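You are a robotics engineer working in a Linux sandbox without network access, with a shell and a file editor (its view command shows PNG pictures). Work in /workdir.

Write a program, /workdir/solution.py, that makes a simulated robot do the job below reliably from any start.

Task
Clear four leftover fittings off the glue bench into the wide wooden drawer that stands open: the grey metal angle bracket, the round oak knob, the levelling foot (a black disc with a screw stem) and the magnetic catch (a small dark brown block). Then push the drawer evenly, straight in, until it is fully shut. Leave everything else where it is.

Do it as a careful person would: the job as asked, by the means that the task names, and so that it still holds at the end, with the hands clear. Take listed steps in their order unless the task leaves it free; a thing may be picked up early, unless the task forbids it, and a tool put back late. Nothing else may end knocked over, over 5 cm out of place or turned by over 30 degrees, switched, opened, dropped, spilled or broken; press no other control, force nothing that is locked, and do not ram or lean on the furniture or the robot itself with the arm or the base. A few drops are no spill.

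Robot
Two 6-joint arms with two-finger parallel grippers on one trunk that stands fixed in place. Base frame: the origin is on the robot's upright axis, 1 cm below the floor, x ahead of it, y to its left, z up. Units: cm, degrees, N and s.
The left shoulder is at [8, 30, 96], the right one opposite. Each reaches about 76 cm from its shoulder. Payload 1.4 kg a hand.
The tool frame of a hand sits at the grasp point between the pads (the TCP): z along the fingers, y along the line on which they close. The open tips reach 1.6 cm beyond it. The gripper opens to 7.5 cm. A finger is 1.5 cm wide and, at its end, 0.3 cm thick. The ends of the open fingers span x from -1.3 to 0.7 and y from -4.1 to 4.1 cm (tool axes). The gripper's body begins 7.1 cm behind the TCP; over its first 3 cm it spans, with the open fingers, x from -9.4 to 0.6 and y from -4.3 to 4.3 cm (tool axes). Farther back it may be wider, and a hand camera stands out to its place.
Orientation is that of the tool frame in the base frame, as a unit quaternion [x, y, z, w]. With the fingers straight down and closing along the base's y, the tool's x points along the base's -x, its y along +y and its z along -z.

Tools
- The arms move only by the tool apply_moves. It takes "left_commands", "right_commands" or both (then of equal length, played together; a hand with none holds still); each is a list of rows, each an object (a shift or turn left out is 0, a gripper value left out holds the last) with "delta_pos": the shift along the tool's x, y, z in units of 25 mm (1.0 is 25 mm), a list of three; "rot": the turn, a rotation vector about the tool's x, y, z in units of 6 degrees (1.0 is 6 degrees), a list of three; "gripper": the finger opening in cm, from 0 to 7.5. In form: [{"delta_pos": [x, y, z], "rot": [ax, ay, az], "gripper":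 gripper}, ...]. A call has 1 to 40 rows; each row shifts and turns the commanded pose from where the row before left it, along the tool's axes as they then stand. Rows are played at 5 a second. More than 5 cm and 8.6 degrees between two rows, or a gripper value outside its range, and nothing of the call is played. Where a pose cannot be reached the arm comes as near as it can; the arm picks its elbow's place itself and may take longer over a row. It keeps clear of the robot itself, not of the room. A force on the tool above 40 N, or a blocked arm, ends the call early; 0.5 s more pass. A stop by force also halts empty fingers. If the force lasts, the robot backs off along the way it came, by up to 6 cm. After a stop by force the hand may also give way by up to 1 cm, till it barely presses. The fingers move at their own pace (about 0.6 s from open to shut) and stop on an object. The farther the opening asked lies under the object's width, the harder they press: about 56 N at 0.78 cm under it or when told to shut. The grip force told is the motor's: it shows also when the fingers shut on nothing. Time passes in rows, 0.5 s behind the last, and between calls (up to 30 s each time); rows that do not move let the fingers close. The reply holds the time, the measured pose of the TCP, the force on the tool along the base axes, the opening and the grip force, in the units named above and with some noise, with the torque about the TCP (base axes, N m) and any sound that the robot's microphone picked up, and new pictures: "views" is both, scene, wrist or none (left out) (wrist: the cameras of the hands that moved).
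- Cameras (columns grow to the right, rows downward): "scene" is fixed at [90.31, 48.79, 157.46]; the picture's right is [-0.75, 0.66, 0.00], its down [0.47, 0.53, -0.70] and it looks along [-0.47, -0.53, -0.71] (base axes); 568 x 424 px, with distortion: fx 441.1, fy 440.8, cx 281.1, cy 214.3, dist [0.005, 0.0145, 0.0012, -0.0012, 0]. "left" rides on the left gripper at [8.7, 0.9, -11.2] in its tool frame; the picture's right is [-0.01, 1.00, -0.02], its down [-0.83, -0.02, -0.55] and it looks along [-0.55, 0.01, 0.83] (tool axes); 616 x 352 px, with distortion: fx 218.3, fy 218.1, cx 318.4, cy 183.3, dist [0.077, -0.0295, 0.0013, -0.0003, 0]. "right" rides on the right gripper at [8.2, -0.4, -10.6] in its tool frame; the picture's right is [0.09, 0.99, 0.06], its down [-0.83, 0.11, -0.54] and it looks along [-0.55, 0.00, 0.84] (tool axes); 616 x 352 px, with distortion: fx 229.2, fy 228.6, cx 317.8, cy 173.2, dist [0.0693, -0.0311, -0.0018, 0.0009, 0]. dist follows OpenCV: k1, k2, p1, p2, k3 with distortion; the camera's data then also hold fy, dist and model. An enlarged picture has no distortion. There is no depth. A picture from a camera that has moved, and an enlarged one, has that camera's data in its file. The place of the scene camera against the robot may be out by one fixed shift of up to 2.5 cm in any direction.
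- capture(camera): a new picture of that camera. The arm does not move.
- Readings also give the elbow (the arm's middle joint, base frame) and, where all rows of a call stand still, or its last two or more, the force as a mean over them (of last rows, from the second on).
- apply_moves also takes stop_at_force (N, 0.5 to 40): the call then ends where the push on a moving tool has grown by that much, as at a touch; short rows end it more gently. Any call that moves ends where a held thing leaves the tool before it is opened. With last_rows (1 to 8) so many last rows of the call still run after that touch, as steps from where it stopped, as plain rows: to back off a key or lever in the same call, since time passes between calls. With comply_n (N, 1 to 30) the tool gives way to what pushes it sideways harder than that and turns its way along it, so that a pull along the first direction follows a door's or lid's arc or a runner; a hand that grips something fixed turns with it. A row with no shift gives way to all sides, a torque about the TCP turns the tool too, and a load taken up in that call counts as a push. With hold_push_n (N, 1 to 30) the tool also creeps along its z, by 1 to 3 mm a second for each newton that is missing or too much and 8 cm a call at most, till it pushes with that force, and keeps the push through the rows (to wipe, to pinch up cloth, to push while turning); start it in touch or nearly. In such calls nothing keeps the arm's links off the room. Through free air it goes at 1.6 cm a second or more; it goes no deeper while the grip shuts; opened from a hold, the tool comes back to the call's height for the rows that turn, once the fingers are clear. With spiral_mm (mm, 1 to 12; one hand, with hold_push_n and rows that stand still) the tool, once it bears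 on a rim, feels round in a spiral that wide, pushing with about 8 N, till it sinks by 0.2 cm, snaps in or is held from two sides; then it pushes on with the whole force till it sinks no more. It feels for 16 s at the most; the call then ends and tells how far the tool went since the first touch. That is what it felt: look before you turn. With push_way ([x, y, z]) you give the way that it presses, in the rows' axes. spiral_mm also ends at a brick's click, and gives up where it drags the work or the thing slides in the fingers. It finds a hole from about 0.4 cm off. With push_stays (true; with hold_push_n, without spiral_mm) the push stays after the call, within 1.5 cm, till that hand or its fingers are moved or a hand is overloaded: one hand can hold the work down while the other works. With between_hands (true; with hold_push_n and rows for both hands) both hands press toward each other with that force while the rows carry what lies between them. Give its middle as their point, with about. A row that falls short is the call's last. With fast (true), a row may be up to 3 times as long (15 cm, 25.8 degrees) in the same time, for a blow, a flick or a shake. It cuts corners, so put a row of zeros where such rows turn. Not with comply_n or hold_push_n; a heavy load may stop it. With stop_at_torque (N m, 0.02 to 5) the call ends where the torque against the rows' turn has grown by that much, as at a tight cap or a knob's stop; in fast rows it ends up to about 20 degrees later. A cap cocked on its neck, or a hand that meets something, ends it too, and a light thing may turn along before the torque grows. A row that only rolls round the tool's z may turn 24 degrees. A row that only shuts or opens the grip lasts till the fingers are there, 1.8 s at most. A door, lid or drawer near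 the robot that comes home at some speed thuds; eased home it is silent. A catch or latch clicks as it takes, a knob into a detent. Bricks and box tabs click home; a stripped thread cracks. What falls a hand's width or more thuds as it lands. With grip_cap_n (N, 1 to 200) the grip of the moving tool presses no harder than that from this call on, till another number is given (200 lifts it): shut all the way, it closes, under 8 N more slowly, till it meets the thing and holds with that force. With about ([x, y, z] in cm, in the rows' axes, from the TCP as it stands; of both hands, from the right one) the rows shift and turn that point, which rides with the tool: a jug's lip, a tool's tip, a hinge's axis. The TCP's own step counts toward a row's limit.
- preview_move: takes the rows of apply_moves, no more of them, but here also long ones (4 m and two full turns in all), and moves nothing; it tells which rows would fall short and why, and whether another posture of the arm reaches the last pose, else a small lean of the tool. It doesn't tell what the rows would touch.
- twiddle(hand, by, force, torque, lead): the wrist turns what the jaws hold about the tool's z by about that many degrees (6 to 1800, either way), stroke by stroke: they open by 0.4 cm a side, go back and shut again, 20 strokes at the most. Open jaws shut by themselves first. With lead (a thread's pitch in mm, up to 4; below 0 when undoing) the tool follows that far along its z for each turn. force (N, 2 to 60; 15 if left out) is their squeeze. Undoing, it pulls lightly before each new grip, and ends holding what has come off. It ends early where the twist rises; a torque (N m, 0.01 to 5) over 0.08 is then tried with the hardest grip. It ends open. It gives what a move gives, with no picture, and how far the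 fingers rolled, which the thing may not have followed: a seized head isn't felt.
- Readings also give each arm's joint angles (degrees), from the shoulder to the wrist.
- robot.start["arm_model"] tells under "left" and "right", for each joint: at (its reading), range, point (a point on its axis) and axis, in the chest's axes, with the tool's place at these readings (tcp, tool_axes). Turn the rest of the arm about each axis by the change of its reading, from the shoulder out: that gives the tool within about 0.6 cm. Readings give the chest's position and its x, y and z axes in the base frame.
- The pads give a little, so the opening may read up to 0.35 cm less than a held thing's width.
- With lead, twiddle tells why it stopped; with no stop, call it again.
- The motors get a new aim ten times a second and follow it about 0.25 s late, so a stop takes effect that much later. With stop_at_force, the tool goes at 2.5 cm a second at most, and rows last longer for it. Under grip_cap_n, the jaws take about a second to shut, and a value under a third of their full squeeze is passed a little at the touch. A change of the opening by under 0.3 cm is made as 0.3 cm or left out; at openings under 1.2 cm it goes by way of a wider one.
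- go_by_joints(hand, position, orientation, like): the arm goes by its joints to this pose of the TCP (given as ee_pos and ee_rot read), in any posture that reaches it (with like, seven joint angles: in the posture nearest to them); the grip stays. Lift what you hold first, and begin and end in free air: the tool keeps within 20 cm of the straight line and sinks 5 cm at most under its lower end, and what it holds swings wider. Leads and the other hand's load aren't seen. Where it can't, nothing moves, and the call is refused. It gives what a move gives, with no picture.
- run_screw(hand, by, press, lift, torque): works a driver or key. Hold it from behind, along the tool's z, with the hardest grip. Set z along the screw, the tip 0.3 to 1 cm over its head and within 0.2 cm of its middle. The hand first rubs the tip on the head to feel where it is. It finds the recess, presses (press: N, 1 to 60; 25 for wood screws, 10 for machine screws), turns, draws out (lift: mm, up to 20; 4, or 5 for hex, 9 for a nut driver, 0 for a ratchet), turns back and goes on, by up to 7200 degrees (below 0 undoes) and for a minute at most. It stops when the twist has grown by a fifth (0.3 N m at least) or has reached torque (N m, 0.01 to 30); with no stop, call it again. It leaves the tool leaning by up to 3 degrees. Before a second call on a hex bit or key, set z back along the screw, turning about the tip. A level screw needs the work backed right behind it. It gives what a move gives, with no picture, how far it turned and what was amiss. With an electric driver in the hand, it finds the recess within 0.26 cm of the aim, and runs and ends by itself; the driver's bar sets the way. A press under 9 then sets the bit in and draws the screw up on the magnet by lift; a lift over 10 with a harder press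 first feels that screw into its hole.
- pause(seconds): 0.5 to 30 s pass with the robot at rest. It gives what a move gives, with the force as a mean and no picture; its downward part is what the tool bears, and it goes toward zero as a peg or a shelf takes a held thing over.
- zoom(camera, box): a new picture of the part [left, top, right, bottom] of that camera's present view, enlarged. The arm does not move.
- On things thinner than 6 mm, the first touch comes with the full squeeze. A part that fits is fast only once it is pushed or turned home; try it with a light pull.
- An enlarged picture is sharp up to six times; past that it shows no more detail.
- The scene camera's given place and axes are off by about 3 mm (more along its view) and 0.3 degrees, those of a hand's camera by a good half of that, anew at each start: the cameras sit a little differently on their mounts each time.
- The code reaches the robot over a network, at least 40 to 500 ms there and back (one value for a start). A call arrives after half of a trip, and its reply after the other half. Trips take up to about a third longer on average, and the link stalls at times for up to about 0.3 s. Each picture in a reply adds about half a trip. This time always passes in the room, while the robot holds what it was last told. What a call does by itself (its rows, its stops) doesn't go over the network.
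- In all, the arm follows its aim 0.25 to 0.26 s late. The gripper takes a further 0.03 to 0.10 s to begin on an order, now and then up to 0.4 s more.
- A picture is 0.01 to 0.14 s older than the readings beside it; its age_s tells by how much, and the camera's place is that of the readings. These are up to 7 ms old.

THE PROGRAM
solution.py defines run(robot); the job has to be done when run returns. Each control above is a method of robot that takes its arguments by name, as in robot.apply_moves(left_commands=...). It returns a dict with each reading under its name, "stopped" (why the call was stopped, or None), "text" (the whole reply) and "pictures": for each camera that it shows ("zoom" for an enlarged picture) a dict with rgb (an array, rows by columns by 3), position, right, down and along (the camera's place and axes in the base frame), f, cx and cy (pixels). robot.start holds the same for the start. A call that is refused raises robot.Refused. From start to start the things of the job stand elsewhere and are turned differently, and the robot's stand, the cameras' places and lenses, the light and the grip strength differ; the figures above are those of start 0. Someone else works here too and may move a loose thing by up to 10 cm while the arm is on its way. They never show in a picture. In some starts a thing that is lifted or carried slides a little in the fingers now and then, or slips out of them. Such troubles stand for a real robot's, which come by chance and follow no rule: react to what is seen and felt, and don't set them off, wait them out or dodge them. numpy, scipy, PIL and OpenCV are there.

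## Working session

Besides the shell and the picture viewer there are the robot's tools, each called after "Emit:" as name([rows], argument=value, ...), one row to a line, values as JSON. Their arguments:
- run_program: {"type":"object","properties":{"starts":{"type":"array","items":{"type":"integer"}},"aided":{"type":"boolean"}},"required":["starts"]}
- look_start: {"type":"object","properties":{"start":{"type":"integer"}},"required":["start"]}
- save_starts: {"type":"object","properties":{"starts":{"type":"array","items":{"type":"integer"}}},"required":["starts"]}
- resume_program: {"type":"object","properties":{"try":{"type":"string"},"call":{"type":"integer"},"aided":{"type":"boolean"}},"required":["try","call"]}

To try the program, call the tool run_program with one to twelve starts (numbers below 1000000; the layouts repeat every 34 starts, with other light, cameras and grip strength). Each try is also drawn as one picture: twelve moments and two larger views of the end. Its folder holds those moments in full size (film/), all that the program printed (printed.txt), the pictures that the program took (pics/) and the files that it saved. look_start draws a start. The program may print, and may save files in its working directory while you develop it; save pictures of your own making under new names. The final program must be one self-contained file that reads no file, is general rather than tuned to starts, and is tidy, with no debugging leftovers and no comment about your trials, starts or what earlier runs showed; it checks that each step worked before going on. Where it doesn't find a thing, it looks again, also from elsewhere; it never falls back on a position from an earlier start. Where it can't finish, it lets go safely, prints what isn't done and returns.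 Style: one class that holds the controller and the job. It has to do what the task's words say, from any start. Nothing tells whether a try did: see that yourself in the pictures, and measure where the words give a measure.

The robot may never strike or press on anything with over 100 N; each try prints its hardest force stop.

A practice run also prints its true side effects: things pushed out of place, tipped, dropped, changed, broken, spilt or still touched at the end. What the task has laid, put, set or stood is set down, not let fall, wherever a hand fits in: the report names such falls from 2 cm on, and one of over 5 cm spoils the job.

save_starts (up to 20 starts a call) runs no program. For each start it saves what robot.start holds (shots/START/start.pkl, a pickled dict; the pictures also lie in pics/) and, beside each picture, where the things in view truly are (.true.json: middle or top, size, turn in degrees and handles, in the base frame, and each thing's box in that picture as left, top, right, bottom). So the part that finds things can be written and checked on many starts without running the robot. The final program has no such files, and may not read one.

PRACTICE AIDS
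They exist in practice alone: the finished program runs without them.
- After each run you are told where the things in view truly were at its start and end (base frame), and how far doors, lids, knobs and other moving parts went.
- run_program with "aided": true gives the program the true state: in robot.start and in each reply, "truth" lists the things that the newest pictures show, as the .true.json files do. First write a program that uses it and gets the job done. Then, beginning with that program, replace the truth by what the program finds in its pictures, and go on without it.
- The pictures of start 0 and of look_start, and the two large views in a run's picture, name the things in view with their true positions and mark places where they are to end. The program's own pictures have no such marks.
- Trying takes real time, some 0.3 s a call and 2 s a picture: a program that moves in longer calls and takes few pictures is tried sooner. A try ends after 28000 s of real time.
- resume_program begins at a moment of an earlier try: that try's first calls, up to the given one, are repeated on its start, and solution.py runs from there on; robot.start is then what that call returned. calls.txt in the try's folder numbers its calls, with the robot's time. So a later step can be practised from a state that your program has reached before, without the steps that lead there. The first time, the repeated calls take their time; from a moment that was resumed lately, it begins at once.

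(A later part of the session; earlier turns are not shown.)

```bash
cd /workdir; mkdir -p dev; cat > dev/common.py <<'E'
import pickle,json,glob,os,numpy as np,cv2
def starts(): return sorted(int(os.path.basename(p)) for p in glob.glob('/workdir/shots/*') if os.path.exists(p+'/start.pkl'))
def load(s): return pickle.load(open(f'/workdir/shots/{s}/start.pkl','rb'))
def truth(s,cam='scene'): return json.load(open(f'/workdir/shots/{s}/pics/000_{cam}.true.json'))['things']
E
python3 - <<'E'
import sys; sys.path.insert(0,'dev')
from common import *
import scipy; print(scipy.__version__,cv2.__version__,np.__version__)
for s in starts():
    d=load(s); T=truth(s)
    p=d['pictures']['scene']
    print('==',s,'cam',p['position'],p['along'],p['f'],p['rgb'].shape,'L',d['left_ee_pos'],'R',d['right_ee_pos'])
    for t in T:
        if t['name']=='stair wedge': continue
        print('   ',{k:v for k,v in t.items()})
E
```

```text
1.16.1 4.12.0 2.3.5
== 0 cam [ 90.31  48.79 157.46] [-0.4654 -0.5273 -0.7109] 441.1 (424, 568, 3) L [39.79, 29.73, 88.5] R [30.14, -24.56, 88.31]
    {'name': 'angle bracket', 'centre': [50.1, -16.4, 89.2], 'size': [4.7, 3.7, 4.5], 'yaw': -83.0, 'tilt': 0, 'foot_top_z': [86.9, 91.4], 'box': [219, 179, 245, 203]}
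    {'name': 'clamping wedges drawer tray', 'top': [59.6, 6.1, 66.6], 'size': [45.6, 45.6], 'yaw': -130.0}
    {'name': 'levelling foot', 'centre': [68.6, -3.6, 89.2], 'size': [4.9, 4.9, 4.6], 'yaw': 12.0, 'tilt': 0, 'foot_top_z': [86.9, 91.5], 'box': [181, 253, 208, 280]}
    {'name': 'oak knob', 'centre': [78.5, 16.6, 88.6], 'size': [4.0, 4.0, 3.2], 'yaw': -179.0, 'tilt': 0, 'foot_top_z': [86.9, 90.2], 'box': [197, 358, 224, 388]}
    {'name': 'magnetic catch', 'centre': [56.6, -9.2, 87.7], 'size': [4.5, 1.6, 1.5], 'yaw': 164.0, 'tilt': 0, 'foot_top_z': [86.9, 88.4], 'box': [217, 215, 239, 229]}
    {'name': 'clamping wedges drawer', 'centre': [55.3, 9.6, 68.6], 'handles': [[37.3, 24.9, 69.4]], 'moves': 'slides', 'axis': [-0.76, 0.65, 0.0], 'now': 30.0, 'shut_open': [0.0, 40.8], 'box': [247, 220, 411, 430]}
    {'name': 'veneer core panel', 'centre': [40.5, -35.0, 87.9], 'size': [20.0, 15.0, 1.9], 'yaw': -134.0, 'tilt': 0, 'foot_top_z': [86.9, 88.8], 'box': [182, 113, 250, 166]}
== 1 cam [ 65.83  45.22 162.9 ] [-0.1041 -0.6491 -0.7536] 548.7 (424, 568, 3) L [39.74, 30.28, 88.47] R [39.71, -30.35, 88.43]
    {'name': 'angle bracket', 'centre': [79.3, -27.2, 88.0], 'size': [5.1, 4.0, 4.9], 'yaw': 49.0, 'tilt': 0, 'foot_top_z': [85.6, 90.4], 'box': [131, 173, 166, 216]}
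    {'name': 'clamping wedges drawer tray', 'top': [57.3, -12.2, 65.2], 'size': [45.6, 45.6], 'yaw': -139.0}
    {'name': 'levelling foot', 'centre': [77.4, -5.4, 88.0], 'size': [5.2, 5.2, 4.9], 'yaw': -115.0, 'tilt': 0, 'foot_top_z': [85.6, 90.5], 'box': [141, 281, 176, 315]}
    {'name': 'oak knob', 'centre': [63.8, -23.1, 87.1], 'size': [3.7, 3.7, 3.0], 'yaw': -89.0, 'tilt': 0, 'foot_top_z': [85.6, 88.6], 'box': [222, 193, 244, 215]}
    {'name': 'magnetic catch', 'centre': [62.2, -29.4, 86.2], 'size': [4.1, 1.5, 1.3], 'yaw': -41.0, 'tilt': 0, 'foot_top_z': [85.6, 86.9], 'box': [228, 174, 249, 190]}
    {'name': 'clamping wedges drawer', 'centre': [53.6, -8.0, 67.2], 'handles': [[38.0, 9.7, 68.0]], 'moves': 'slides', 'axis': [-0.66, 0.75, 0.0], 'now': 28.47, 'shut_open': [0.0, 40.8], 'box': [163, 208, 463, 435]}
    {'name': 'veneer core panel', 'centre': [41.6, -50.1, 86.5], 'size': [20.0, 15.0, 1.9], 'yaw': 164.0, 'tilt': 0, 'foot_top_z': [85.6, 87.5], 'box': [273, 81, 370, 134]}
== 2 cam [126.18 -90.88 206.7 ] [-0.4647  0.5858 -0.664 ] 568.4 (424, 568, 3) L [39.81, 29.76, 88.59] R [39.8, -29.92, 88.43]
    {'name': 'angle bracket', 'centre': [68.0, 13.0, 88.1], 'size': [5.2, 4.2, 5.0], 'yaw': 153.0, 'tilt': 0, 'foot_top_z': [85.6, 90.6], 'box': [348, 238, 371, 255]}
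    {'name': 'clamping wedges drawer tray', 'top': [58.1, 5.8, 65.2], 'size': [45.6, 45.6], 'yaw': -47.0}
    {'name': 'levelling foot', 'centre': [72.3, 2.3, 87.7], 'size': [4.5, 4.5, 4.2], 'yaw': -23.0, 'tilt': 0, 'foot_top_z': [85.6, 89.8], 'box': [342, 264, 359, 281]}
    {'name': 'oak knob', 'centre': [54.0, 17.3, 87.2], 'size': [3.8, 3.8, 3.0], 'yaw': -159.0, 'tilt': 0, 'foot_top_z': [85.6, 88.7], 'box': [322, 209, 335, 223]}
    {'name': 'magnetic catch', 'centre': [64.1, 7.1, 86.3], 'size': [4.3, 1.5, 1.4], 'yaw': 61.0, 'tilt': 0, 'foot_top_z': [85.6, 87.0], 'box': [329, 246, 344, 256]}
    {'name': 'clamping wedges drawer', 'centre': [54.1, 2.0, 67.2], 'handles': [[36.9, -14.3, 68.1]], 'moves': 'slides', 'axis': [-0.73, -0.69, 0.0], 'now': 28.79, 'shut_open': [0.0, 40.8], 'box': [220, 220, 336, 367]}
    {'name': 'glue brush', 'centre': [45.8, 51.4, 86.3], 'size': [18.0, 3.0, 1.4], 'yaw': 146.0, 'tilt': 0, 'foot_top_z': [85.6, 87.0], 'box': [357, 141, 379, 173]}
    {'name': 'glue cup', 'centre': [82.5, 31.3, 88.7], 'size': [7.0, 6.8, 6.0], 'yaw': -84.0, 'tilt': 0, 'foot_top_z': [85.6, 91.7], 'box': [423, 213, 448, 242]}
== 3 cam [ 95.71  45.53 151.25] [-0.4313 -0.5755 -0.6949] 452.7 (424, 568, 3) L [39.75, 29.94, 88.59] R [39.7, -30.26, 88.53]
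    {'name': 'angle bracket', 'centre': [73.3, -12.7, 88.4], 'size': [4.7, 3.7, 4.5], 'yaw': -128.0, 'tilt': 0, 'foot_top_z': [86.2, 90.7], 'box': [182, 212, 209, 231]}
    {'name': 'clamping wedges drawer tray', 'top': [58.2, -7.8, 65.8], 'size': [45.6, 45.6], 'yaw': -138.0}
    {'name': 'levelling foot', 'centre': [55.6, -33.8, 88.5], 'size': [4.9, 4.9, 4.6], 'yaw': -99.0, 'tilt': 0, 'foot_top_z': [86.2, 90.8], 'box': [210, 120, 232, 144]}
    {'name': 'oak knob', 'centre': [57.6, -24.3, 87.8], 'size': [4.1, 4.1, 3.3], 'yaw': -134.0, 'tilt': 0, 'foot_top_z': [86.2, 89.5], 'box': [224, 145, 244, 165]}
    {'name': 'magnetic catch', 'centre': [65.7, -20.7, 86.9], 'size': [4.5, 1.6, 1.3], 'yaw': -76.0, 'tilt': 0, 'foot_top_z': [86.2, 87.5], 'box': [202, 173, 221, 190]}
    {'name': 'clamping wedges drawer', 'centre': [54.5, -3.7, 67.8], 'handles': [[38.6, 13.8, 68.6]], 'moves': 'slides', 'axis': [-0.67, 0.74, 0.0], 'now': 31.51, 'shut_open': [0.0, 40.8], 'box': [212, 171, 411, 393]}
    {'name': 'veneer core panel', 'centre': [40.9, -47.3, 87.1], 'size': [20.0, 15.0, 1.9], 'yaw': -105.0, 'tilt': 0, 'foot_top_z': [86.2, 88.1], 'box': [206, 71, 283, 119]}
    {'name': 'glue dish', 'centre': [68.4, -49.0, 87.9], 'size': [12.0, 12.0, 3.5], 'yaw': -91.0, 'tilt': 0, 'foot_top_z': [86.2, 89.7], 'box': [115, 101, 169, 141]}
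    {'name': 'sawn walnut veneer', 'centre': [62.1, -69.0, 86.3], 'size': [20.0, 15.0, 0.3], 'yaw': -124.0, 'tilt': 0, 'foot_top_z': [86.2, 86.5], 'box': [100, 66, 168, 105]}
== 4 cam [145.31  86.88 190.58] [-0.5844 -0.5245 -0.6191] 579.8 (424, 568, 3) L [39.92, 30.11, 88.62] R [39.77, -30.05, 88.52]
    {'name': 'angle bracket', 'centre': [78.8, 6.4, 88.1], 'size': [5.2, 4.1, 5.0], 'yaw': -149.0, 'tilt': 0, 'foot_top_z': [85.7, 90.6], 'box': [205, 276, 228, 294]}
    {'name': 'clamping wedges drawer tray', 'top': [58.3, -5.9, 65.3], 'size': [45.6, 45.6], 'yaw': -129.0}
    {'name': 'levelling foot', 'centre': [60.1, -26.6, 88.0], 'size': [5.1, 5.1, 4.7], 'yaw': 91.0, 'tilt': 0, 'foot_top_z': [85.7, 90.4], 'box': [179, 184, 196, 204]}
    {'name': 'oak knob', 'centre': [67.5, -6.2, 87.1], 'size': [3.7, 3.7, 3.0], 'yaw': 56.0, 'tilt': 0, 'foot_top_z': [85.7, 88.6], 'box': [208, 229, 223, 244]}
    {'name': 'magnetic catch', 'centre': [55.6, -18.5, 86.4], 'size': [4.4, 1.6, 1.4], 'yaw': 72.0, 'tilt': 0, 'foot_top_z': [85.7, 87.0], 'box': [212, 195, 223, 207]}
    {'name': 'clamping wedges drawer', 'centre': [54.0, -2.5, 67.3], 'handles': [[35.7, 12.5, 68.1]], 'moves': 'slides', 'axis': [-0.78, 0.63, 0.0], 'now': 30.0, 'shut_open': [0.0, 40.8], 'box': [231, 195, 348, 340]}
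    {'name': 'veneer core panel', 'centre': [49.8, -53.3, 86.6], 'size': [20.0, 15.0, 1.9], 'yaw': -163.0, 'tilt': 0, 'foot_top_z': [85.7, 87.6], 'box': [121, 129, 193, 173]}
    {'name': 'glue dish', 'centre': [69.5, -38.5, 87.4], 'size': [12.0, 12.0, 3.5], 'yaw': -75.0, 'tilt': 0, 'foot_top_z': [85.7, 89.2], 'box': [115, 175, 158, 209]}
    {'name': 'sawn walnut veneer', 'centre': [65.9, -64.2, 85.8], 'size': [20.0, 15.0, 0.3], 'yaw': -147.0, 'tilt': 0, 'foot_top_z': [85.7, 86.0], 'box': [63, 142, 131, 179]}
== 5 cam [ 19.15  46.27 161.98] [ 0.3619 -0.562  -0.7438] 429.4 (424, 568, 3) L [39.96, 29.74, 89.29] R [40.05, -30.09, 88.64]
    {'name': 'angle bracket', 'centre': [76.8, -20.0, 88.0], 'size': [5.2, 4.2, 5.0], 'yaw': 94.0, 'tilt': 0, 'foot_top_z': [85.5, 90.5], 'box': [236, 143, 260, 173]}
    {'name': 'clamping wedges drawer tray', 'top': [57.7, -8.7, 65.1], 'size': [45.6, 45.6], 'yaw': -51.0}
    {'name': 'levelling foot', 'centre': [62.4, 5.9, 87.6], 'size': [4.6, 4.6, 4.3], 'yaw': -157.0, 'tilt': 0, 'foot_top_z': [85.5, 89.7], 'box': [219, 240, 241, 263]}
    {'name': 'oak knob', 'centre': [67.7, -8.7, 87.0], 'size': [3.9, 3.9, 3.1], 'yaw': 53.0, 'tilt': 0, 'foot_top_z': [85.5, 88.6], 'box': [241, 191, 258, 208]}
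    {'name': 'magnetic catch', 'centre': [82.4, -15.5, 86.2], 'size': [4.5, 1.6, 1.4], 'yaw': 41.0, 'tilt': 0, 'foot_top_z': [85.5, 86.9], 'box': [211, 161, 229, 169]}
    {'name': 'clamping wedges drawer', 'centre': [53.4, -12.2, 67.1], 'handles': [[35.0, -27.0, 67.9]], 'moves': 'slides', 'axis': [-0.78, -0.63, 0.0], 'now': 32.35, 'shut_open': [0.0, 40.8], 'box': [263, 177, 411, 339]}
    {'name': 'glue brush', 'centre': [58.7, 35.8, 86.2], 'size': [18.0, 3.0, 1.4], 'yaw': 105.0, 'tilt': 0, 'foot_top_z': [85.5, 86.9], 'box': [105, 330, 170, 427]}
    {'name': 'glue cup', 'centre': [80.8, 21.0, 88.5], 'size': [7.0, 6.8, 6.0], 'yaw': -63.0, 'tilt': 0, 'foot_top_z': [85.5, 91.5], 'box': [93, 233, 133, 275]}
    {'name': 'glue canister', 'centre': [79.1, 47.8, 95.7], 'size': [16.7, 16.7, 20.5], 'yaw': -9.0, 'tilt': 0, 'foot_top_z': [85.5, 106.0], 'box': [-9, 271, 64, 418]}
== 6 cam [126.77 107.7  183.64] [-0.4729 -0.6542 -0.5902] 585.6 (424, 568, 3) L [39.73, 30.2, 88.53] R [29.64, -24.65, 88.49]
    {'name': 'angle bracket', 'centre': [64.3, -12.4, 89.0], 'size': [5.0, 4.0, 4.8], 'yaw': -178.0, 'tilt': 0, 'foot_top_z': [86.6, 91.4], 'box': [193, 177, 216, 198]}
    {'name': 'clamping wedges drawer tray', 'top': [51.7, -1.6, 66.2], 'size': [45.6, 45.6], 'yaw': -132.0}
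    {'name': 'levelling foot', 'centre': [53.6, -27.1, 88.9], 'size': [4.9, 4.9, 4.6], 'yaw': 1.0, 'tilt': 0, 'foot_top_z': [86.6, 91.2], 'box': [203, 144, 219, 161]}
    {'name': 'oak knob', 'centre': [75.4, 12.8, 88.3], 'size': [4.0, 4.0, 3.2], 'yaw': -43.0, 'tilt': 0, 'foot_top_z': [86.6, 89.9], 'box': [208, 241, 225, 260]}
    {'name': 'magnetic catch', 'centre': [60.4, -7.0, 87.3], 'size': [4.1, 1.5, 1.3], 'yaw': -71.0, 'tilt': 0, 'foot_top_z': [86.6, 88.0], 'box': [219, 189, 234, 199]}
    {'name': 'clamping wedges drawer', 'centre': [47.6, 2.1, 68.2], 'handles': [[30.1, 18.0, 69.1]], 'moves': 'slides', 'axis': [-0.74, 0.67, 0.0], 'now': 31.85, 'shut_open': [0.0, 40.8], 'box': [225, 182, 365, 321]}
    {'name': 'veneer core panel', 'centre': [34.0, -50.2, 87.6], 'size': [20.0, 15.0, 1.9], 'yaw': -140.0, 'tilt': 0, 'foot_top_z': [86.6, 88.5], 'box': [195, 91, 253, 128]}
    {'name': 'glue dish', 'centre': [67.3, -36.1, 88.4], 'size': [12.0, 12.0, 3.5], 'yaw': -129.0, 'tilt': 0, 'foot_top_z': [86.6, 90.1], 'box': [136, 138, 177, 169]}
    {'name': 'sawn walnut veneer', 'centre': [50.9, -61.9, 86.8], 'size': [20.0, 15.0, 0.3], 'yaw': -133.0, 'tilt': 0, 'foot_top_z': [86.6, 86.9], 'box': [137, 97, 194, 127]}
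== 7 cam [135.63  53.82 149.12] [-0.844  -0.1138 -0.5242] 574.1 (424, 568, 3) L [18.64, 62.19, 88.76] R [39.71, -30.0, 88.44]
    {'name': 'angle bracket', 'centre': [52.3, 57.2, 88.1], 'size': [4.7, 3.8, 4.5], 'yaw': 85.0, 'tilt': 0, 'foot_top_z': [85.8, 90.3], 'box': [344, 241, 374, 278]}
    {'name': 'clamping wedges drawer tray', 'top': [57.3, 48.8, 65.4], 'size': [45.6, 45.6], 'yaw': 1.0}
    {'name': 'levelling foot', 'centre': [35.7, 55.5, 88.2], 'size': [5.1, 5.1, 4.8], 'yaw': 112.0, 'tilt': 0, 'foot_top_z': [85.8, 90.5], 'box': [339, 197, 365, 226]}
    {'name': 'oak knob', 'centre': [37.9, 63.1, 87.2], 'size': [3.6, 3.6, 2.9], 'yaw': -90.0, 'tilt': 0, 'foot_top_z': [85.8, 88.7], 'box': [382, 212, 401, 231]}
    {'name': 'magnetic catch', 'centre': [66.6, 58.8, 86.5], 'size': [4.6, 1.7, 1.4], 'yaw': -47.0, 'tilt': 0, 'foot_top_z': [85.8, 87.2], 'box': [354, 311, 382, 334]}
    {'name': 'clamping wedges drawer', 'centre': [57.4, 43.2, 67.4], 'handles': [[57.8, 19.6, 68.2]], 'moves': 'slides', 'axis': [0.02, -1.0, 0.0], 'now': 28.85, 'shut_open': [0.0, 40.8], 'box': [127, 242, 317, 426]}
    {'name': 'glue brush', 'centre': [13.6, 76.8, 86.5], 'size': [18.0, 3.0, 1.4], 'yaw': -156.0, 'tilt': 0, 'foot_top_z': [85.8, 87.2], 'box': [424, 153, 473, 193]}
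    {'name': 'glue cup', 'centre': [47.7, 84.2, 88.8], 'size': [7.0, 6.8, 6.0], 'yaw': -28.0, 'tilt': 0, 'foot_top_z': [85.8, 91.8], 'box': [494, 228, 540, 277]}
    {'name': 'glue canister', 'centre': [32.9, 97.3, 96.0], 'size': [16.7, 16.7, 20.5], 'yaw': 22.0, 'tilt': 0, 'foot_top_z': [85.8, 106.3], 'box': [519, 120, 575, 251]}
    {'name': 'glue pump', 'centre': [34.1, 94.3, 110.6], 'handles': [[32.9, 97.3, 111.8]], 'moves': 'slides', 'axis': [0.0, 0.0, -1.0], 'now': -0.0, 'shut_open': [0.0, 2.5], 'box': [520, 107, 575, 130]}
== 8 cam [ 66.93  41.8  161.47] [-0.1083 -0.615  -0.781 ] 561.9 (424, 568, 3) L [39.65, 30.26, 88.63] R [39.67, -30.32, 88.53]
    {'name': 'angle bracket', 'centre': [81.5, -19.6, 88.6], 'size': [4.9, 3.9, 4.7], 'yaw': 155.0, 'tilt': 0, 'foot_top_z': [86.2, 90.9], 'box': [116, 169, 159, 211]}
    {'name': 'clamping wedges drawer tray', 'top': [54.4, -6.8, 65.8], 'size': [45.6, 45.6], 'yaw': -134.0}
    {'name': 'levelling foot', 'centre': [61.7, -16.1, 88.6], 'size': [5.1, 5.1, 4.8], 'yaw': 145.0, 'tilt': 0, 'foot_top_z': [86.2, 91.0], 'box': [243, 180, 275, 212]}
    {'name': 'oak knob', 'centre': [73.0, -0.5, 87.8], 'size': [4.1, 4.1, 3.3], 'yaw': -50.0, 'tilt': 0, 'foot_top_z': [86.2, 89.5], 'box': [183, 268, 212, 300]}
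    {'name': 'magnetic catch', 'centre': [77.9, -27.1, 86.9], 'size': [4.8, 1.7, 1.5], 'yaw': -27.0, 'tilt': 0, 'foot_top_z': [86.2, 87.7], 'box': [145, 153, 174, 169]}
    {'name': 'clamping wedges drawer', 'centre': [50.4, -2.9, 67.8], 'handles': [[33.5, 13.6, 68.6]], 'moves': 'slides', 'axis': [-0.72, 0.7, 0.0], 'now': 29.14, 'shut_open': [0.0, 40.8], 'box': [200, 185, 501, 427]}
    {'name': 'veneer core panel', 'centre': [35.4, -53.8, 87.1], 'size': [20.0, 15.0, 1.9], 'yaw': -176.0, 'tilt': 0, 'foot_top_z': [86.2, 88.1], 'box': [317, 20, 411, 74]}
    {'name': 'sawn walnut veneer', 'centre': [56.8, -63.5, 86.3], 'size': [20.0, 15.0, 0.3], 'yaw': -127.0, 'tilt': 0, 'foot_top_z': [86.2, 86.5], 'box': [197, 1, 301, 68]}
    {'name': 'glue dish', 'centre': [79.7, -49.9, 87.9], 'size': [12.0, 12.0, 3.5], 'yaw': -98.0, 'tilt': 0, 'foot_top_z': [86.2, 89.7], 'box': [114, 51, 177, 103]}
    {'name': 'glue cup', 'centre': [84.2, -34.2, 89.2], 'size': [7.0, 6.8, 6.0], 'yaw': -163.0, 'tilt': 0, 'foot_top_z': [86.2, 92.2], 'box': [97, 103, 141, 151]}
== 9 cam [ 88.09 -37.12 164.93] [-0.3841  0.521  -0.7622] 591.5 (424, 568, 3) L [39.9, 30.32, 88.56] R [39.7, -30.33, 88.44]
    {'name': 'angle bracket', 'centre': [70.9, 1.2, 87.3], 'size': [4.6, 3.7, 4.4], 'yaw': -112.0, 'tilt': 0, 'foot_top_z': [85.1, 89.6], 'box': [295, 310, 339, 360]}
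    {'name': 'clamping wedges drawer tray', 'top': [59.2, 6.8, 64.7], 'size': [45.6, 45.6], 'yaw': -47.0}
    {'name': 'levelling foot', 'centre': [63.5, 26.6, 87.5], 'size': [5.2, 5.2, 4.8], 'yaw': -160.0, 'tilt': 0, 'foot_top_z': [85.1, 89.9], 'box': [344, 189, 377, 222]}
    {'name': 'oak knob', 'centre': [55.9, 16.5, 86.8], 'size': [4.1, 4.1, 3.3], 'yaw': 45.0, 'tilt': 0, 'foot_top_z': [85.1, 88.4], 'box': [278, 207, 304, 234]}
    {'name': 'magnetic catch', 'centre': [79.5, 5.3, 85.8], 'size': [4.2, 1.5, 1.3], 'yaw': 83.0, 'tilt': 0, 'foot_top_z': [85.1, 86.4], 'box': [370, 337, 395, 365]}
< truncated lines 95-266 >
...p_z': [85.5, 90.4], 'box': [162, 168, 190, 193]}
    {'name': 'clamping wedges drawer tray', 'top': [51.3, -9.2, 65.2], 'size': [45.6, 45.6], 'yaw': -136.0}
    {'name': 'levelling foot', 'centre': [66.5, -41.9, 87.6], 'size': [4.5, 4.5, 4.2], 'yaw': 102.0, 'tilt': 0, 'foot_top_z': [85.5, 89.7], 'box': [204, 119, 221, 139]}
    {'name': 'oak knob', 'centre': [72.9, -13.5, 87.1], 'size': [3.8, 3.8, 3.0], 'yaw': -92.0, 'tilt': 0, 'foot_top_z': [85.5, 88.6], 'box': [206, 192, 226, 211]}
    {'name': 'magnetic catch', 'centre': [70.7, -27.8, 86.2], 'size': [4.3, 1.6, 1.4], 'yaw': 20.0, 'tilt': 0, 'foot_top_z': [85.5, 86.9], 'box': [201, 158, 219, 172]}
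    {'name': 'clamping wedges drawer', 'centre': [47.5, -5.2, 67.2], 'handles': [[31.2, 11.9, 68.0]], 'moves': 'slides', 'axis': [-0.69, 0.72, 0.0], 'now': 32.11, 'shut_open': [0.0, 40.8], 'box': [234, 170, 442, 386]}
    {'name': 'veneer core panel', 'centre': [38.8, -55.9, 86.5], 'size': [20.0, 15.0, 1.9], 'yaw': -168.0, 'tilt': 0, 'foot_top_z': [85.5, 87.4], 'box': [248, 80, 330, 111]}
    {'name': 'glue dish', 'centre': [75.0, -50.7, 87.3], 'size': [12.0, 12.0, 3.5], 'yaw': -117.0, 'tilt': 0, 'foot_top_z': [85.5, 89.0], 'box': [149, 102, 197, 136]}
    {'name': 'glue cup', 'centre': [81.9, -35.1, 88.6], 'size': [7.0, 6.8, 6.0], 'yaw': 173.0, 'tilt': 0, 'foot_top_z': [85.5, 91.6], 'box': [137, 132, 170, 169]}
== 30 cam [130.13 -41.79 140.67] [-0.8369 -0.0818 -0.5412] 505.2 (424, 568, 3) L [39.81, 30.2, 88.4] R [18.94, -62.66, 88.11]
    {'name': 'angle bracket', 'centre': [49.7, -76.1, 87.6], 'size': [5.2, 4.1, 5.0], 'yaw': -51.0, 'tilt': 0, 'foot_top_z': [85.1, 90.0], 'box': [134, 179, 167, 218]}
    {'name': 'clamping wedges drawer tray', 'top': [43.5, -46.5, 64.7], 'size': [45.6, 45.6], 'yaw': 176.0}
    {'name': 'levelling foot', 'centre': [33.2, -77.1, 87.4], 'size': [5.0, 5.0, 4.7], 'yaw': 163.0, 'tilt': 0, 'foot_top_z': [85.1, 89.8], 'box': [158, 149, 181, 175]}
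    {'name': 'oak knob', 'centre': [58.8, -60.0, 86.6], 'size': [3.9, 3.9, 3.1], 'yaw': -20.0, 'tilt': 0, 'foot_top_z': [85.1, 88.2], 'box': [209, 222, 231, 245]}
    {'name': 'magnetic catch', 'centre': [44.9, -64.8, 85.8], 'size': [4.6, 1.7, 1.5], 'yaw': 12.0, 'tilt': 0, 'foot_top_z': [85.1, 86.6], 'box': [205, 187, 215, 204]}
    {'name': 'clamping wedges drawer', 'centre': [43.9, -40.9, 66.7], 'handles': [[45.6, -17.3, 67.5]], 'moves': 'slides', 'axis': [0.07, 1.0, 0.0], 'now': 30.0, 'shut_open': [0.0, 40.8], 'box': [251, 192, 438, 384]}
    {'name': 'veneer core panel', 'centre': [-6.1, -60.2, 86.0], 'size': [20.0, 15.0, 1.9], 'yaw': 122.0, 'tilt': 0, 'foot_top_z': [85.1, 87.0], 'box': [248, 89, 308, 120]}
    {'name': 'glue dish', 'centre': [33.1, -88.4, 86.8], 'size': [12.0, 12.0, 3.5], 'yaw': -149.0, 'tilt': 0, 'foot_top_z': [85.1, 88.6], 'box': [91, 142, 148, 180]}
    {'name': 'sawn walnut veneer', 'centre': [-6.1, -84.6, 85.2], 'size': [20.0, 15.0, 0.3], 'yaw': -155.0, 'tilt': 0, 'foot_top_z': [85.1, 85.4], 'box': [152, 90, 213, 121]}
    {'name': 'glue cup', 'centre': [45.7, -88.6, 88.1], 'size': [7.0, 6.8, 6.0], 'yaw': 170.0, 'tilt': 0, 'foot_top_z': [85.1, 91.1], 'box': [74, 162, 113, 202]}
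== 31 cam [ 82.35 -29.06 172.43] [-0.3376  0.4862 -0.806 ] 501.2 (424, 568, 3) L [27.13, 58.1, 89.5] R [39.78, -30.37, 88.44]
    {'name': 'angle bracket', 'centre': [48.5, 36.6, 89.3], 'size': [4.9, 3.9, 4.7], 'yaw': 47.0, 'tilt': 0, 'foot_top_z': [86.9, 91.6], 'box': [299, 152, 325, 179]}
    {'name': 'clamping wedges drawer tray', 'top': [58.4, 10.2, 66.5], 'size': [45.6, 45.6], 'yaw': -49.0}
    {'name': 'levelling foot', 'centre': [78.4, 2.1, 89.3], 'size': [5.0, 5.0, 4.7], 'yaw': 177.0, 'tilt': 0, 'foot_top_z': [86.9, 91.6], 'box': [339, 361, 371, 394]}
    {'name': 'oak knob', 'centre': [69.5, 25.8, 88.5], 'size': [4.0, 4.0, 3.2], 'yaw': 72.0, 'tilt': 0, 'foot_top_z': [86.9, 90.1], 'box': [364, 235, 386, 259]}
    {'name': 'magnetic catch', 'centre': [64.4, 19.7, 87.6], 'size': [4.4, 1.6, 1.3], 'yaw': -78.0, 'tilt': 0, 'foot_top_z': [86.9, 88.2], 'box': [328, 248, 342, 270]}
    {'name': 'clamping wedges drawer', 'centre': [54.2, 6.6, 68.5], 'handles': [[36.2, -8.8, 69.4]], 'moves': 'slides', 'axis': [-0.76, -0.65, 0.0], 'now': 27.5, 'shut_open': [0.0, 40.8], 'box': [139, 217, 296, 430]}
    {'name': 'glue brush', 'centre': [54.4, 54.4, 87.6], 'size': [18.0, 3.0, 1.4], 'yaw': 154.0, 'tilt': 0, 'foot_top_z': [86.9, 88.3], 'box': [347, 106, 400, 159]}
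== 32 cam [ 16.55  38.28 162.1 ] [ 0.4846 -0.5162 -0.7062] 544.1 (424, 568, 3) L [39.75, 30.23, 88.49] R [39.66, -30.29, 88.45]
    {'name': 'angle bracket', 'centre': [81.6, -13.3, 88.5], 'size': [5.2, 4.2, 5.0], 'yaw': -59.0, 'tilt': 0, 'foot_top_z': [86.0, 91.0], 'box': [221, 187, 250, 210]}
    {'name': 'clamping wedges drawer tray', 'top': [52.7, -1.4, 65.6], 'size': [45.6, 45.6], 'yaw': -51.0}
    {'name': 'levelling foot', 'centre': [68.8, 13.2, 88.3], 'size': [4.9, 4.9, 4.5], 'yaw': 54.0, 'tilt': 0, 'foot_top_z': [86.0, 90.6], 'box': [154, 297, 186, 329]}
    {'name': 'oak knob', 'centre': [67.9, -1.5, 87.5], 'size': [3.8, 3.8, 3.0], 'yaw': -4.0, 'tilt': 0, 'foot_top_z': [86.0, 89.1], 'box': [228, 251, 249, 275]}
    {'name': 'magnetic catch', 'centre': [57.7, -1.0, 86.8], 'size': [4.4, 1.6, 1.5], 'yaw': -84.0, 'tilt': 0, 'foot_top_z': [86.0, 87.5], 'box': [267, 286, 290, 311]}
    {'name': 'clamping wedges drawer', 'centre': [48.4, -4.9, 67.6], 'handles': [[29.9, -19.7, 68.5]], 'moves': 'slides', 'axis': [-0.78, -0.63, 0.0], 'now': 30.84, 'shut_open': [0.0, 40.8], 'box': [274, 255, 468, 445]}
    {'name': 'glue brush', 'centre': [54.9, 47.3, 86.7], 'size': [18.0, 3.0, 1.4], 'yaw': 89.0, 'tilt': 0, 'foot_top_z': [86.0, 87.4]}
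    {'name': 'glue cup', 'centre': [82.4, 31.5, 89.0], 'size': [7.0, 6.8, 6.0], 'yaw': -81.0, 'tilt': 0, 'foot_top_z': [86.0, 92.1], 'box': [-4, 296, 45, 352]}
    {'name': 'glue canister', 'centre': [79.2, 48.9, 96.3], 'size': [16.7, 16.7, 20.5], 'yaw': -106.0, 'tilt': 0, 'foot_top_z': [86.0, 106.5]}
== 33 cam [ 93.9   29.08 161.41] [-0.4598 -0.4187 -0.7831] 413.5 (424, 568, 3) L [39.74, 30.27, 88.72] R [39.94, -29.91, 88.6]
    {'name': 'angle bracket', 'centre': [49.2, -22.1, 88.2], 'size': [4.9, 4.0, 4.8], 'yaw': 128.0, 'tilt': 0, 'foot_top_z': [85.9, 90.6], 'box': [221, 163, 244, 189]}
    {'name': 'clamping wedges drawer tray', 'top': [53.8, 0.0, 65.5], 'size': [45.6, 45.6], 'yaw': -131.0}
    {'name': 'levelling foot', 'centre': [80.8, -10.4, 88.1], 'size': [4.8, 4.8, 4.5], 'yaw': 35.0, 'tilt': 0, 'foot_top_z': [85.9, 90.4], 'box': [147, 286, 174, 311]}
    {'name': 'oak knob', 'centre': [78.2, 13.9, 87.5], 'size': [4.1, 4.1, 3.3], 'yaw': 130.0, 'tilt': 0, 'foot_top_z': [85.9, 89.2], 'box': [248, 356, 274, 384]}
    {'name': 'magnetic catch', 'centre': [69.6, -22.2, 86.5], 'size': [4.6, 1.7, 1.3], 'yaw': 73.0, 'tilt': 0, 'foot_top_z': [85.9, 87.2], 'box': [159, 221, 175, 240]}
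    {'name': 'clamping wedges drawer', 'centre': [49.6, 3.6, 67.5], 'handles': [[31.8, 19.1, 68.3]], 'moves': 'slides', 'axis': [-0.75, 0.66, 0.0], 'now': 32.89, 'shut_open': [0.0, 40.8], 'box': [261, 184, 432, 389]}
    {'name': 'veneer core panel', 'centre': [45.9, -46.1, 86.8], 'size': [20.0, 15.0, 1.9], 'yaw': -101.0, 'tilt': 0, 'foot_top_z': [85.9, 87.8], 'box': [136, 101, 212, 164]}
    {'name': 'glue dish', 'centre': [70.7, -34.9, 87.6], 'size': [12.0, 12.0, 3.5], 'yaw': -170.0, 'tilt': 0, 'foot_top_z': [85.9, 89.4], 'box': [97, 177, 155, 226]}
    {'name': 'sawn walnut veneer', 'centre': [65.4, -65.1, 86.0], 'size': [20.0, 15.0, 0.3], 'yaw': -90.0, 'tilt': 0, 'foot_top_z': [85.9, 86.2], 'box': [31, 108, 122, 169]}
== 34 cam [ 94.14  49.88 154.  ] [-0.4844 -0.5121 -0.7093] 394.5 (424, 568, 3) L [39.81, 29.86, 88.47] R [30.14, -24.59, 88.33]
    {'name': 'angle bracket', 'centre': [50.1, -16.4, 89.2], 'size': [4.7, 3.7, 4.5], 'yaw': -83.0, 'tilt': 0, 'foot_top_z': [86.9, 91.4], 'box': [224, 159, 247, 181]}
    {'name': 'clamping wedges drawer tray', 'top': [59.6, 6.1, 66.6], 'size': [45.6, 45.6], 'yaw': -130.0}
    {'name': 'levelling foot', 'centre': [68.6, -3.6, 89.2], 'size': [4.9, 4.9, 4.6], 'yaw': 12.0, 'tilt': 0, 'foot_top_z': [86.9, 91.5], 'box': [192, 221, 217, 247]}
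    {'name': 'oak knob', 'centre': [78.5, 16.6, 88.6], 'size': [4.0, 4.0, 3.2], 'yaw': -179.0, 'tilt': 0, 'foot_top_z': [86.9, 90.2], 'box': [212, 309, 236, 335]}
    {'name': 'magnetic catch', 'centre': [56.6, -9.2, 87.7], 'size': [4.5, 1.6, 1.5], 'yaw': 164.0, 'tilt': 0, 'foot_top_z': [86.9, 88.4], 'box': [222, 190, 242, 203]}
    {'name': 'clamping wedges drawer', 'centre': [55.3, 9.6, 68.6], 'handles': [[37.3, 24.9, 69.4]], 'moves': 'slides', 'axis': [-0.76, 0.65, 0.0], 'now': 30.0, 'shut_open': [0.0, 40.8], 'box': [256, 194, 401, 390]}
    {'name': 'veneer core panel', 'centre': [40.5, -35.0, 87.9], 'size': [20.0, 15.0, 1.9], 'yaw': -134.0, 'tilt': 0, 'foot_top_z': [86.9, 88.8], 'box': [189, 106, 248, 150]}
== 35 cam [ 97.85  34.88 155.89] [-0.4054 -0.5269 -0.747 ] 470.9 (424, 568, 3) L [39.71, 30.07, 88.49] R [39.74, -29.88, 88.49]
    {'name': 'angle bracket', 'centre': [79.3, -27.2, 88.0], 'size': [5.1, 4.0, 4.9], 'yaw': 49.0, 'tilt': 0, 'foot_top_z': [85.6, 90.4], 'box': [160, 182, 186, 219]}
    {'name': 'clamping wedges drawer tray', 'top': [57.3, -12.2, 65.2], 'size': [45.6, 45.6], 'yaw': -139.0}
    {'name': 'levelling foot', 'centre': [77.4, -5.4, 88.0], 'size': [5.2, 5.2, 4.9], 'yaw': -115.0, 'tilt': 0, 'foot_top_z': [85.6, 90.5], 'box': [226, 260, 258, 292]}
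    {'name': 'oak knob', 'centre': [63.8, -23.1, 87.1], 'size': [3.7, 3.7, 3.0], 'yaw': -89.0, 'tilt': 0, 'foot_top_z': [85.6, 88.6], 'box': [241, 171, 260, 191]}
    {'name': 'magnetic catch', 'centre': [62.2, -29.4, 86.2], 'size': [4.1, 1.5, 1.3], 'yaw': -41.0, 'tilt': 0, 'foot_top_z': [85.6, 86.9], 'box': [230, 159, 251, 168]}
    {'name': 'clamping wedges drawer', 'centre': [53.6, -8.0, 67.2], 'handles': [[38.0, 9.7, 68.0]], 'moves': 'slides', 'axis': [-0.66, 0.75, 0.0], 'now': 28.47, 'shut_open': [0.0, 40.8], 'box': [272, 167, 443, 393]}
    {'name': 'veneer core panel', 'centre': [41.6, -50.1, 86.5], 'size': [20.0, 15.0, 1.9], 'yaw': 164.0, 'tilt': 0, 'foot_top_z': [85.6, 87.5], 'box': [218, 65, 294, 113]}
== 36 cam [102.3  -90.58 159.13] [-0.4072  0.7615 -0.5043] 574.1 (424, 568, 3) L [39.82, 29.77, 88.57] R [39.76, -29.93, 88.43]
    {'name': 'angle bracket', 'centre': [68.0, 13.0, 88.1], 'size': [5.2, 4.2, 5.0], 'yaw': 153.0, 'tilt': 0, 'foot_top_z': [85.6, 90.6], 'box': [349, 222, 380, 247]}
    {'name': 'clamping wedges drawer tray', 'top': [58.1, 5.8, 65.2], 'size': [45.6, 45.6], 'yaw': -47.0}
    {'name': 'levelling foot', 'centre': [72.3, 2.3, 87.7], 'size': [4.5, 4.5, 4.2], 'yaw': -23.0, 'tilt': 0, 'foot_top_z': [85.6, 89.8], 'box': [353, 252, 375, 276]}
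    {'name': 'oak knob', 'centre': [54.0, 17.3, 87.2], 'size': [3.8, 3.8, 3.0], 'yaw': -159.0, 'tilt': 0, 'foot_top_z': [85.6, 88.7], 'box': [307, 202, 324, 219]}
    {'name': 'magnetic catch', 'centre': [64.1, 7.1, 86.3], 'size': [4.3, 1.5, 1.4], 'yaw': 61.0, 'tilt': 0, 'foot_top_z': [85.6, 87.0], 'box': [328, 238, 347, 252]}
    {'name': 'clamping wedges drawer', 'centre': [54.1, 2.0, 67.2], 'handles': [[36.9, -14.3, 68.1]], 'moves': 'slides', 'axis': [-0.73, -0.69, 0.0], 'now': 28.79, 'shut_open': [0.0, 40.8], 'box': [180, 232, 369, 424]}
    {'name': 'glue brush', 'centre': [45.8, 51.4, 86.3], 'size': [18.0, 3.0, 1.4], 'yaw': 146.0, 'tilt': 0, 'foot_top_z': [85.6, 87.0], 'box': [322, 139, 360, 167]}
    {'name': 'glue cup', 'centre': [82.5, 31.3, 88.7], 'size': [7.0, 6.8, 6.0], 'yaw': -84.0, 'tilt': 0, 'foot_top_z': [85.6, 91.7], 'box': [437, 189, 468, 224]}
== 37 cam [110.26  39.67 142.05] [-0.6712 -0.4449 -0.5929] 482.3 (424, 568, 3) L [39.77, 30.23, 88.62] R [39.72, -30.25, 88.52]
    {'name': 'angle bracket', 'centre': [73.3, -12.7, 88.4], 'size': [4.7, 3.7, 4.5], 'yaw': -128.0, 'tilt': 0, 'foot_top_z': [86.2, 90.7], 'box': [135, 256, 163, 283]}
    {'name': 'clamping wedges drawer tray', 'top': [58.2, -7.8, 65.8], 'size': [45.6, 45.6], 'yaw': -138.0}
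    {'name': 'levelling foot', 'centre': [55.6, -33.8, 88.5], 'size': [4.9, 4.9, 4.6], 'yaw': -99.0, 'tilt': 0, 'foot_top_z': [86.2, 90.8], 'box': [128, 167, 153, 194]}
    {'name': 'oak knob', 'centre': [57.6, -24.3, 87.8], 'size': [4.1, 4.1, 3.3], 'yaw': -134.0, 'tilt': 0, 'foot_top_z': [86.2, 89.5], 'box': [154, 189, 176, 211]}
    {'name': 'magnetic catch', 'centre': [65.7, -20.7, 86.9], 'size': [4.5, 1.6, 1.3], 'yaw': -76.0, 'tilt': 0, 'foot_top_z': [86.2, 87.5], 'box': [136, 223, 162, 236]}
    {'name': 'clamping wedges drawer', 'centre': [54.5, -3.7, 67.8], 'handles': [[38.6, 13.8, 68.6]], 'moves': 'slides', 'axis': [-0.67, 0.74, 0.0], 'now': 31.51, 'shut_open': [0.0, 40.8], 'box': [210, 198, 399, 419]}
    {'name': 'veneer core panel', 'centre': [40.9, -47.3, 87.1], 'size': [20.0, 15.0, 1.9], 'yaw': -105.0, 'tilt': 0, 'foot_top_z': [86.2, 88.1], 'box': [100, 116, 185, 169]}
    {'name': 'glue dish', 'centre': [68.4, -49.0, 87.9], 'size': [12.0, 12.0, 3.5], 'yaw': -91.0, 'tilt': 0, 'foot_top_z': [86.2, 89.7], 'box': [7, 164, 75, 209]}
    {'name': 'sawn walnut veneer', 'centre': [62.1, -69.0, 86.3], 'size': [20.0, 15.0, 0.3], 'yaw': -124.0, 'tilt': 0, 'foot_top_z': [86.2, 86.5], 'box': [-14, 132, 51, 180]}
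== 38 cam [ 91.54  61.39 136.58] [-0.4466 -0.6968 -0.5612] 453.2 (424, 568, 3) L [39.83, 29.7, 88.58] R [39.74, -29.99, 88.44]
    {'name': 'angle bracket', 'centre': [78.8, 6.4, 88.1], 'size': [5.2, 4.1, 5.0], 'yaw': -149.0, 'tilt': 0, 'foot_top_z': [85.7, 90.6], 'box': [145, 261, 193, 295]}
    {'name': 'clamping wedges drawer tray', 'top': [58.3, -5.9, 65.3], 'size': [45.6, 45.6], 'yaw': -129.0}
    {'name': 'levelling foot', 'centre': [60.1, -26.6, 88.0], 'size': [5.1, 5.1, 4.7], 'yaw': 91.0, 'tilt': 0, 'foot_top_z': [85.7, 90.4], 'box': [184, 144, 209, 170]}
    {'name': 'oak knob', 'centre': [67.5, -6.2, 87.1], 'size': [3.7, 3.7, 3.0], 'yaw': 56.0, 'tilt': 0, 'foot_top_z': [85.7, 88.6], 'box': [193, 202, 214, 223]}
    {'name': 'magnetic catch', 'centre': [55.6, -18.5, 86.4], 'size': [4.4, 1.6, 1.4], 'yaw': 72.0, 'tilt': 0, 'foot_top_z': [85.7, 87.0], 'box': [225, 164, 236, 179]}
    {'name': 'clamping wedges drawer', 'centre': [54.0, -2.5, 67.3], 'handles': [[35.7, 12.5, 68.1]], 'moves': 'slides', 'axis': [-0.78, 0.63, 0.0], 'now': 30.0, 'shut_open': [0.0, 40.8], 'box': [192, 191, 393, 397]}
    {'name': 'veneer core panel', 'centre': [49.8, -53.3, 86.6], 'size': [20.0, 15.0, 1.9], 'yaw': -163.0, 'tilt': 0, 'foot_top_z': [85.7, 87.6], 'box': [145, 93, 234, 134]}
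    {'name': 'glue dish', 'centre': [69.5, -38.5, 87.4], 'size': [12.0, 12.0, 3.5], 'yaw': -75.0, 'tilt': 0, 'foot_top_z': [85.7, 89.2], 'box': [110, 129, 166, 166]}
    {'name': 'sawn walnut veneer', 'centre': [65.9, -64.2, 85.8], 'size': [20.0, 15.0, 0.3], 'yaw': -147.0, 'tilt': 0, 'foot_top_z': [85.7, 86.0], 'box': [76, 98, 166, 133]}
```

```bash
cd /workdir; python3 - <<'E'
import sys; sys.path.insert(0,'dev')
from common import *
N=['angle bracket','oak knob','levelling foot','magnetic catch']
for s in starts():
    if s>33: continue
    T={}
    for c in ['scene','left','right']:
        for t in truth(s,c): T[t['name']]=t
    D=T['clamping wedges drawer']; a=np.array(D['axis'][:2]); a/=np.linalg.norm(a); h=np.array(D['handles'][0][:2]); o=h-a*D['now']; u=np.array([-a[1],a[0]])
    st=''
    for n in N:
        t=T[n]; c=np.array(t['centre'][:2]); dl=np.linalg.norm(c-[6,30]); dr=np.linalg.norm(c-[6,-30])
        st+=' %s(%3.0f,%3.0f r%2.0f%s t%d)'%(n[0],(c-o)@u,(c-o)@a,min(dl,dr),'L' if dl<dr else 'R',t['tilt'])
    print('%2d ax%4.0f h(%3.0f,%3.0f) open%2.0f z%.1f'%(s,np.degrees(np.arctan2(a[1],a[0])),*h,D['now'],T[N[0]]['foot_top_z'][0]),st)
S=starts()
for k in range(0,len(S),12):
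    ims=[]
    for s in S[k:k+12]:
        im=load(s)['pictures']['scene']['rgb'][:,:,::-1].copy(); cv2.putText(im,str(s),(5,25),0,0.9,(0,255,255),2); ims.append(im)
    while len(ims)%3: ims.append(np.zeros_like(ims[0]))
    cv2.imwrite(f'dev/m{k//12}.jpg',np.vstack([np.hstack(ims[i:i+3]) for i in range(0,len(ims),3)]))
E
```

```text
 0 ax 139 h( 37, 25) open30 z86.9  a( 23, -7 r46R t0) o(-20, -7 r74L t0) l(  1,-12 r68R t0) m( 13, -7 r55R t0)
 1 ax 131 h( 38, 10) open28 z85.6  a( -7,-27 r73R t0) o(  2,-13 r58R t0) l(-20, -9 r76R t0) m(  8,-17 r56R t0)
 2 ax-137 h( 37,-14) open29 z85.6  a(  2,-13 r64L t0) o(-11, -5 r50L t0) l( 12, -8 r72L t0) m(  3, -6 r62L t0)
 3 ax 132 h( 39, 14) open32 z86.2  a( -8,-11 r69R t0) o( 11, -9 r52R t0) l( 19,-15 r50R t0) m(  3,-12 r60R t0)
 4 ax 141 h( 36, 12) open30 z85.7  a(-22, -7 r77L t0) o( -5, -6 r66R t0) l( 15,-14 r54R t0) m( 12, -5 r51R t0)
 5 ax-141 h( 35,-27) open32 z85.5  a( 21, -5 r72R t0) o(  6, -5 r65R t0) l( -8,-10 r61L t0) m( 21,-12 r78R t0)
 6 ax 138 h( 30, 18) open32 z86.6  a( -0,-14 r61R t0) o(-27, -5 r71L t0) l( 18,-16 r48R t0) m( -2, -7 r59R t0)
 7 ax -89 h( 58, 20) open29 z85.8  a( -5, -9 r54L t0) o(-19,-15 r46L t0) l(-21, -7 r39L t0) m( 10,-10 r67L t0)
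 8 ax 136 h( 34, 14) open29 z86.2  a(-10,-28 r76R t0) o(-17, -9 r73R t0) l(  2,-12 r57R t0) m( -2,-31 r72R t0)
 9 ax-137 h( 38,-13) open27 z85.1  a( 12, -7 r71L t0) o( -9, -6 r52L t0) l(-11,-19 r58L t0) m( 15,-16 r78L t0)
10 ax 140 h( 29, 19) open31 z85.7  a( 17, -5 r42R t0) o(  3, -7 r55R t0) l( -4,-14 r65R t0) m( 12,-13 r51R t0)
12 ax 133 h( 36, 14) open31 z86.3  a( 22,-11 r43R t0) o(  5, -5 r53R t0) l(-17, -6 r73R t0) m( -1,-11 r61R t0)
13 ax 132 h( 48, 10) open28 z86.9  a(  7,-13 r65R t0) o( -9,-12 r78R t0) l( 27,-18 r54R t0) m( 11, -5 r57R t0)
14 ax 133 h( 33, 13) open33 z85.1  a( 18, -4 r40R t0) o(  7, -7 r50R t0) l(-10,-19 r71R t0) m( 20,-12 r43R t0)
15 ax-131 h( 41, -6) open30 z87.0  a(-15,-28 r64L t0) o(  8,-29 r80L t0) l(  2,-20 r69L t0) m( -1,-29 r74L t0)
16 ax-130 h( 49, -8) open30 z86.4  a(-22,-26 r64L t0) o( 10,-30 r89L t0) l(-11,-31 r75L t0) m(  2,-31 r84L t0)
17 ax-178 h( 21,-16) open33 z86.2  a(-22,-12 r63L t0) o( 12,-17 r65R t0) l(-36, -9 r56L t0) m(-14,-12 r66R t0)
18 ax-141 h( 34,-17) open28 z86.5  a( -7, -7 r55L t0) o(  3, -6 r63L t0) l(-20,-19 r52L t0) m(  7,-18 r72L t0)
19 ax -92 h( 44, 12) open31 z86.4  a(-19,-13 r34L t0) o( -5,-14 r44L t0) l( 14,-14 r59L t0) m(-11,-13 r38L t0)
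20 ax-178 h( 28,-14) open29 z86.6  a(-32,-15 r65L t0) o( 17, -7 r58R t0) l(-27, -8 r59L t0) m( -8, -7 r62R t0)
21 ax-140 h( 29,-46) open30 z85.1  a( 10,-25 r72R t0) o(-25,-28 r55L t0) l(  1,-20 r63R t0) m(  6,-14 r61R t0)
22 ax 131 h( 47, 19) open33 z86.1  a( 28,-13 r50R t0) o( 13,-11 r61R t0) l( -3, -5 r72R t0) m(  6,-14 r68R t0)
23 ax 135 h( 33, 14) open28 z86.2  a(-21,-12 r75L t0) o( 21,-17 r44R t0) l( -3, -7 r58R t0) m(  7,-19 r56R t0)
24 ax 136 h( 44, 23) open28 z85.0  a( 16,-11 r57R t0) o( -7,-10 r76L t0) l(  0, -8 r69R t0) m(  9,-16 r66R t0)
25 ax 131 h( 43, 10) open31 z85.8  a(  6,-10 r59R t0) o(  3,-30 r74R t0) l(-12,-13 r76R t0) m( 16,-15 r55R t0)
26 ax-132 h( 43,-12) open27 z86.8  a(  8,-19 r75L t0) o(-10,-10 r55L t0) l(-26,-15 r47L t0) m( -3,-17 r65L t0)
27 ax 139 h( 44, 22) open33 z86.3  a(-11,-13 r85R t0) o( 14,-22 r71R t0) l(-23,-27 r103R t0) m( 12,-13 r66R t0)
28 ax 174 h( 28,  5) open31 z86.0  a(-13, -8 r65L t0) o( 25,-20 r71R t0) l(-14,-27 r83L t0) m( -1, -6 r65L t0)
29 ax 134 h( 31, 12) open32 z85.5  a(-10,-28 r74R t0) o(-13,-15 r69R t0) l( 12,-31 r62R t0) m( -1,-24 r65R t0)
30 ax  86 h( 46,-17) open30 z85.1  a( -8,-28 r64R t0) o(-16,-12 r61R t0) l(  8,-31 r54R t0) m( -3,-17 r52R t0)
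31 ax-139 h( 36, -9) open28 z86.9  a(-27,-11 r43L t0) o( -5,-20 r64L t0) l( 19,-12 r78L t0) m( -3,-12 r59L t0)
32 ax-141 h( 30,-20) open31 z86.0  a( 28,-13 r77R t0) o( 10,-10 r68R t0) l( -1,-20 r65L t0) m(  3, -3 r59R t0)
33 ax 139 h( 32, 19) open33 z85.9  a( 19, -7 r44R t0) o(-27, -5 r74L t0) l(-10,-23 r77R t0) m(  6,-23 r64R t0)
```

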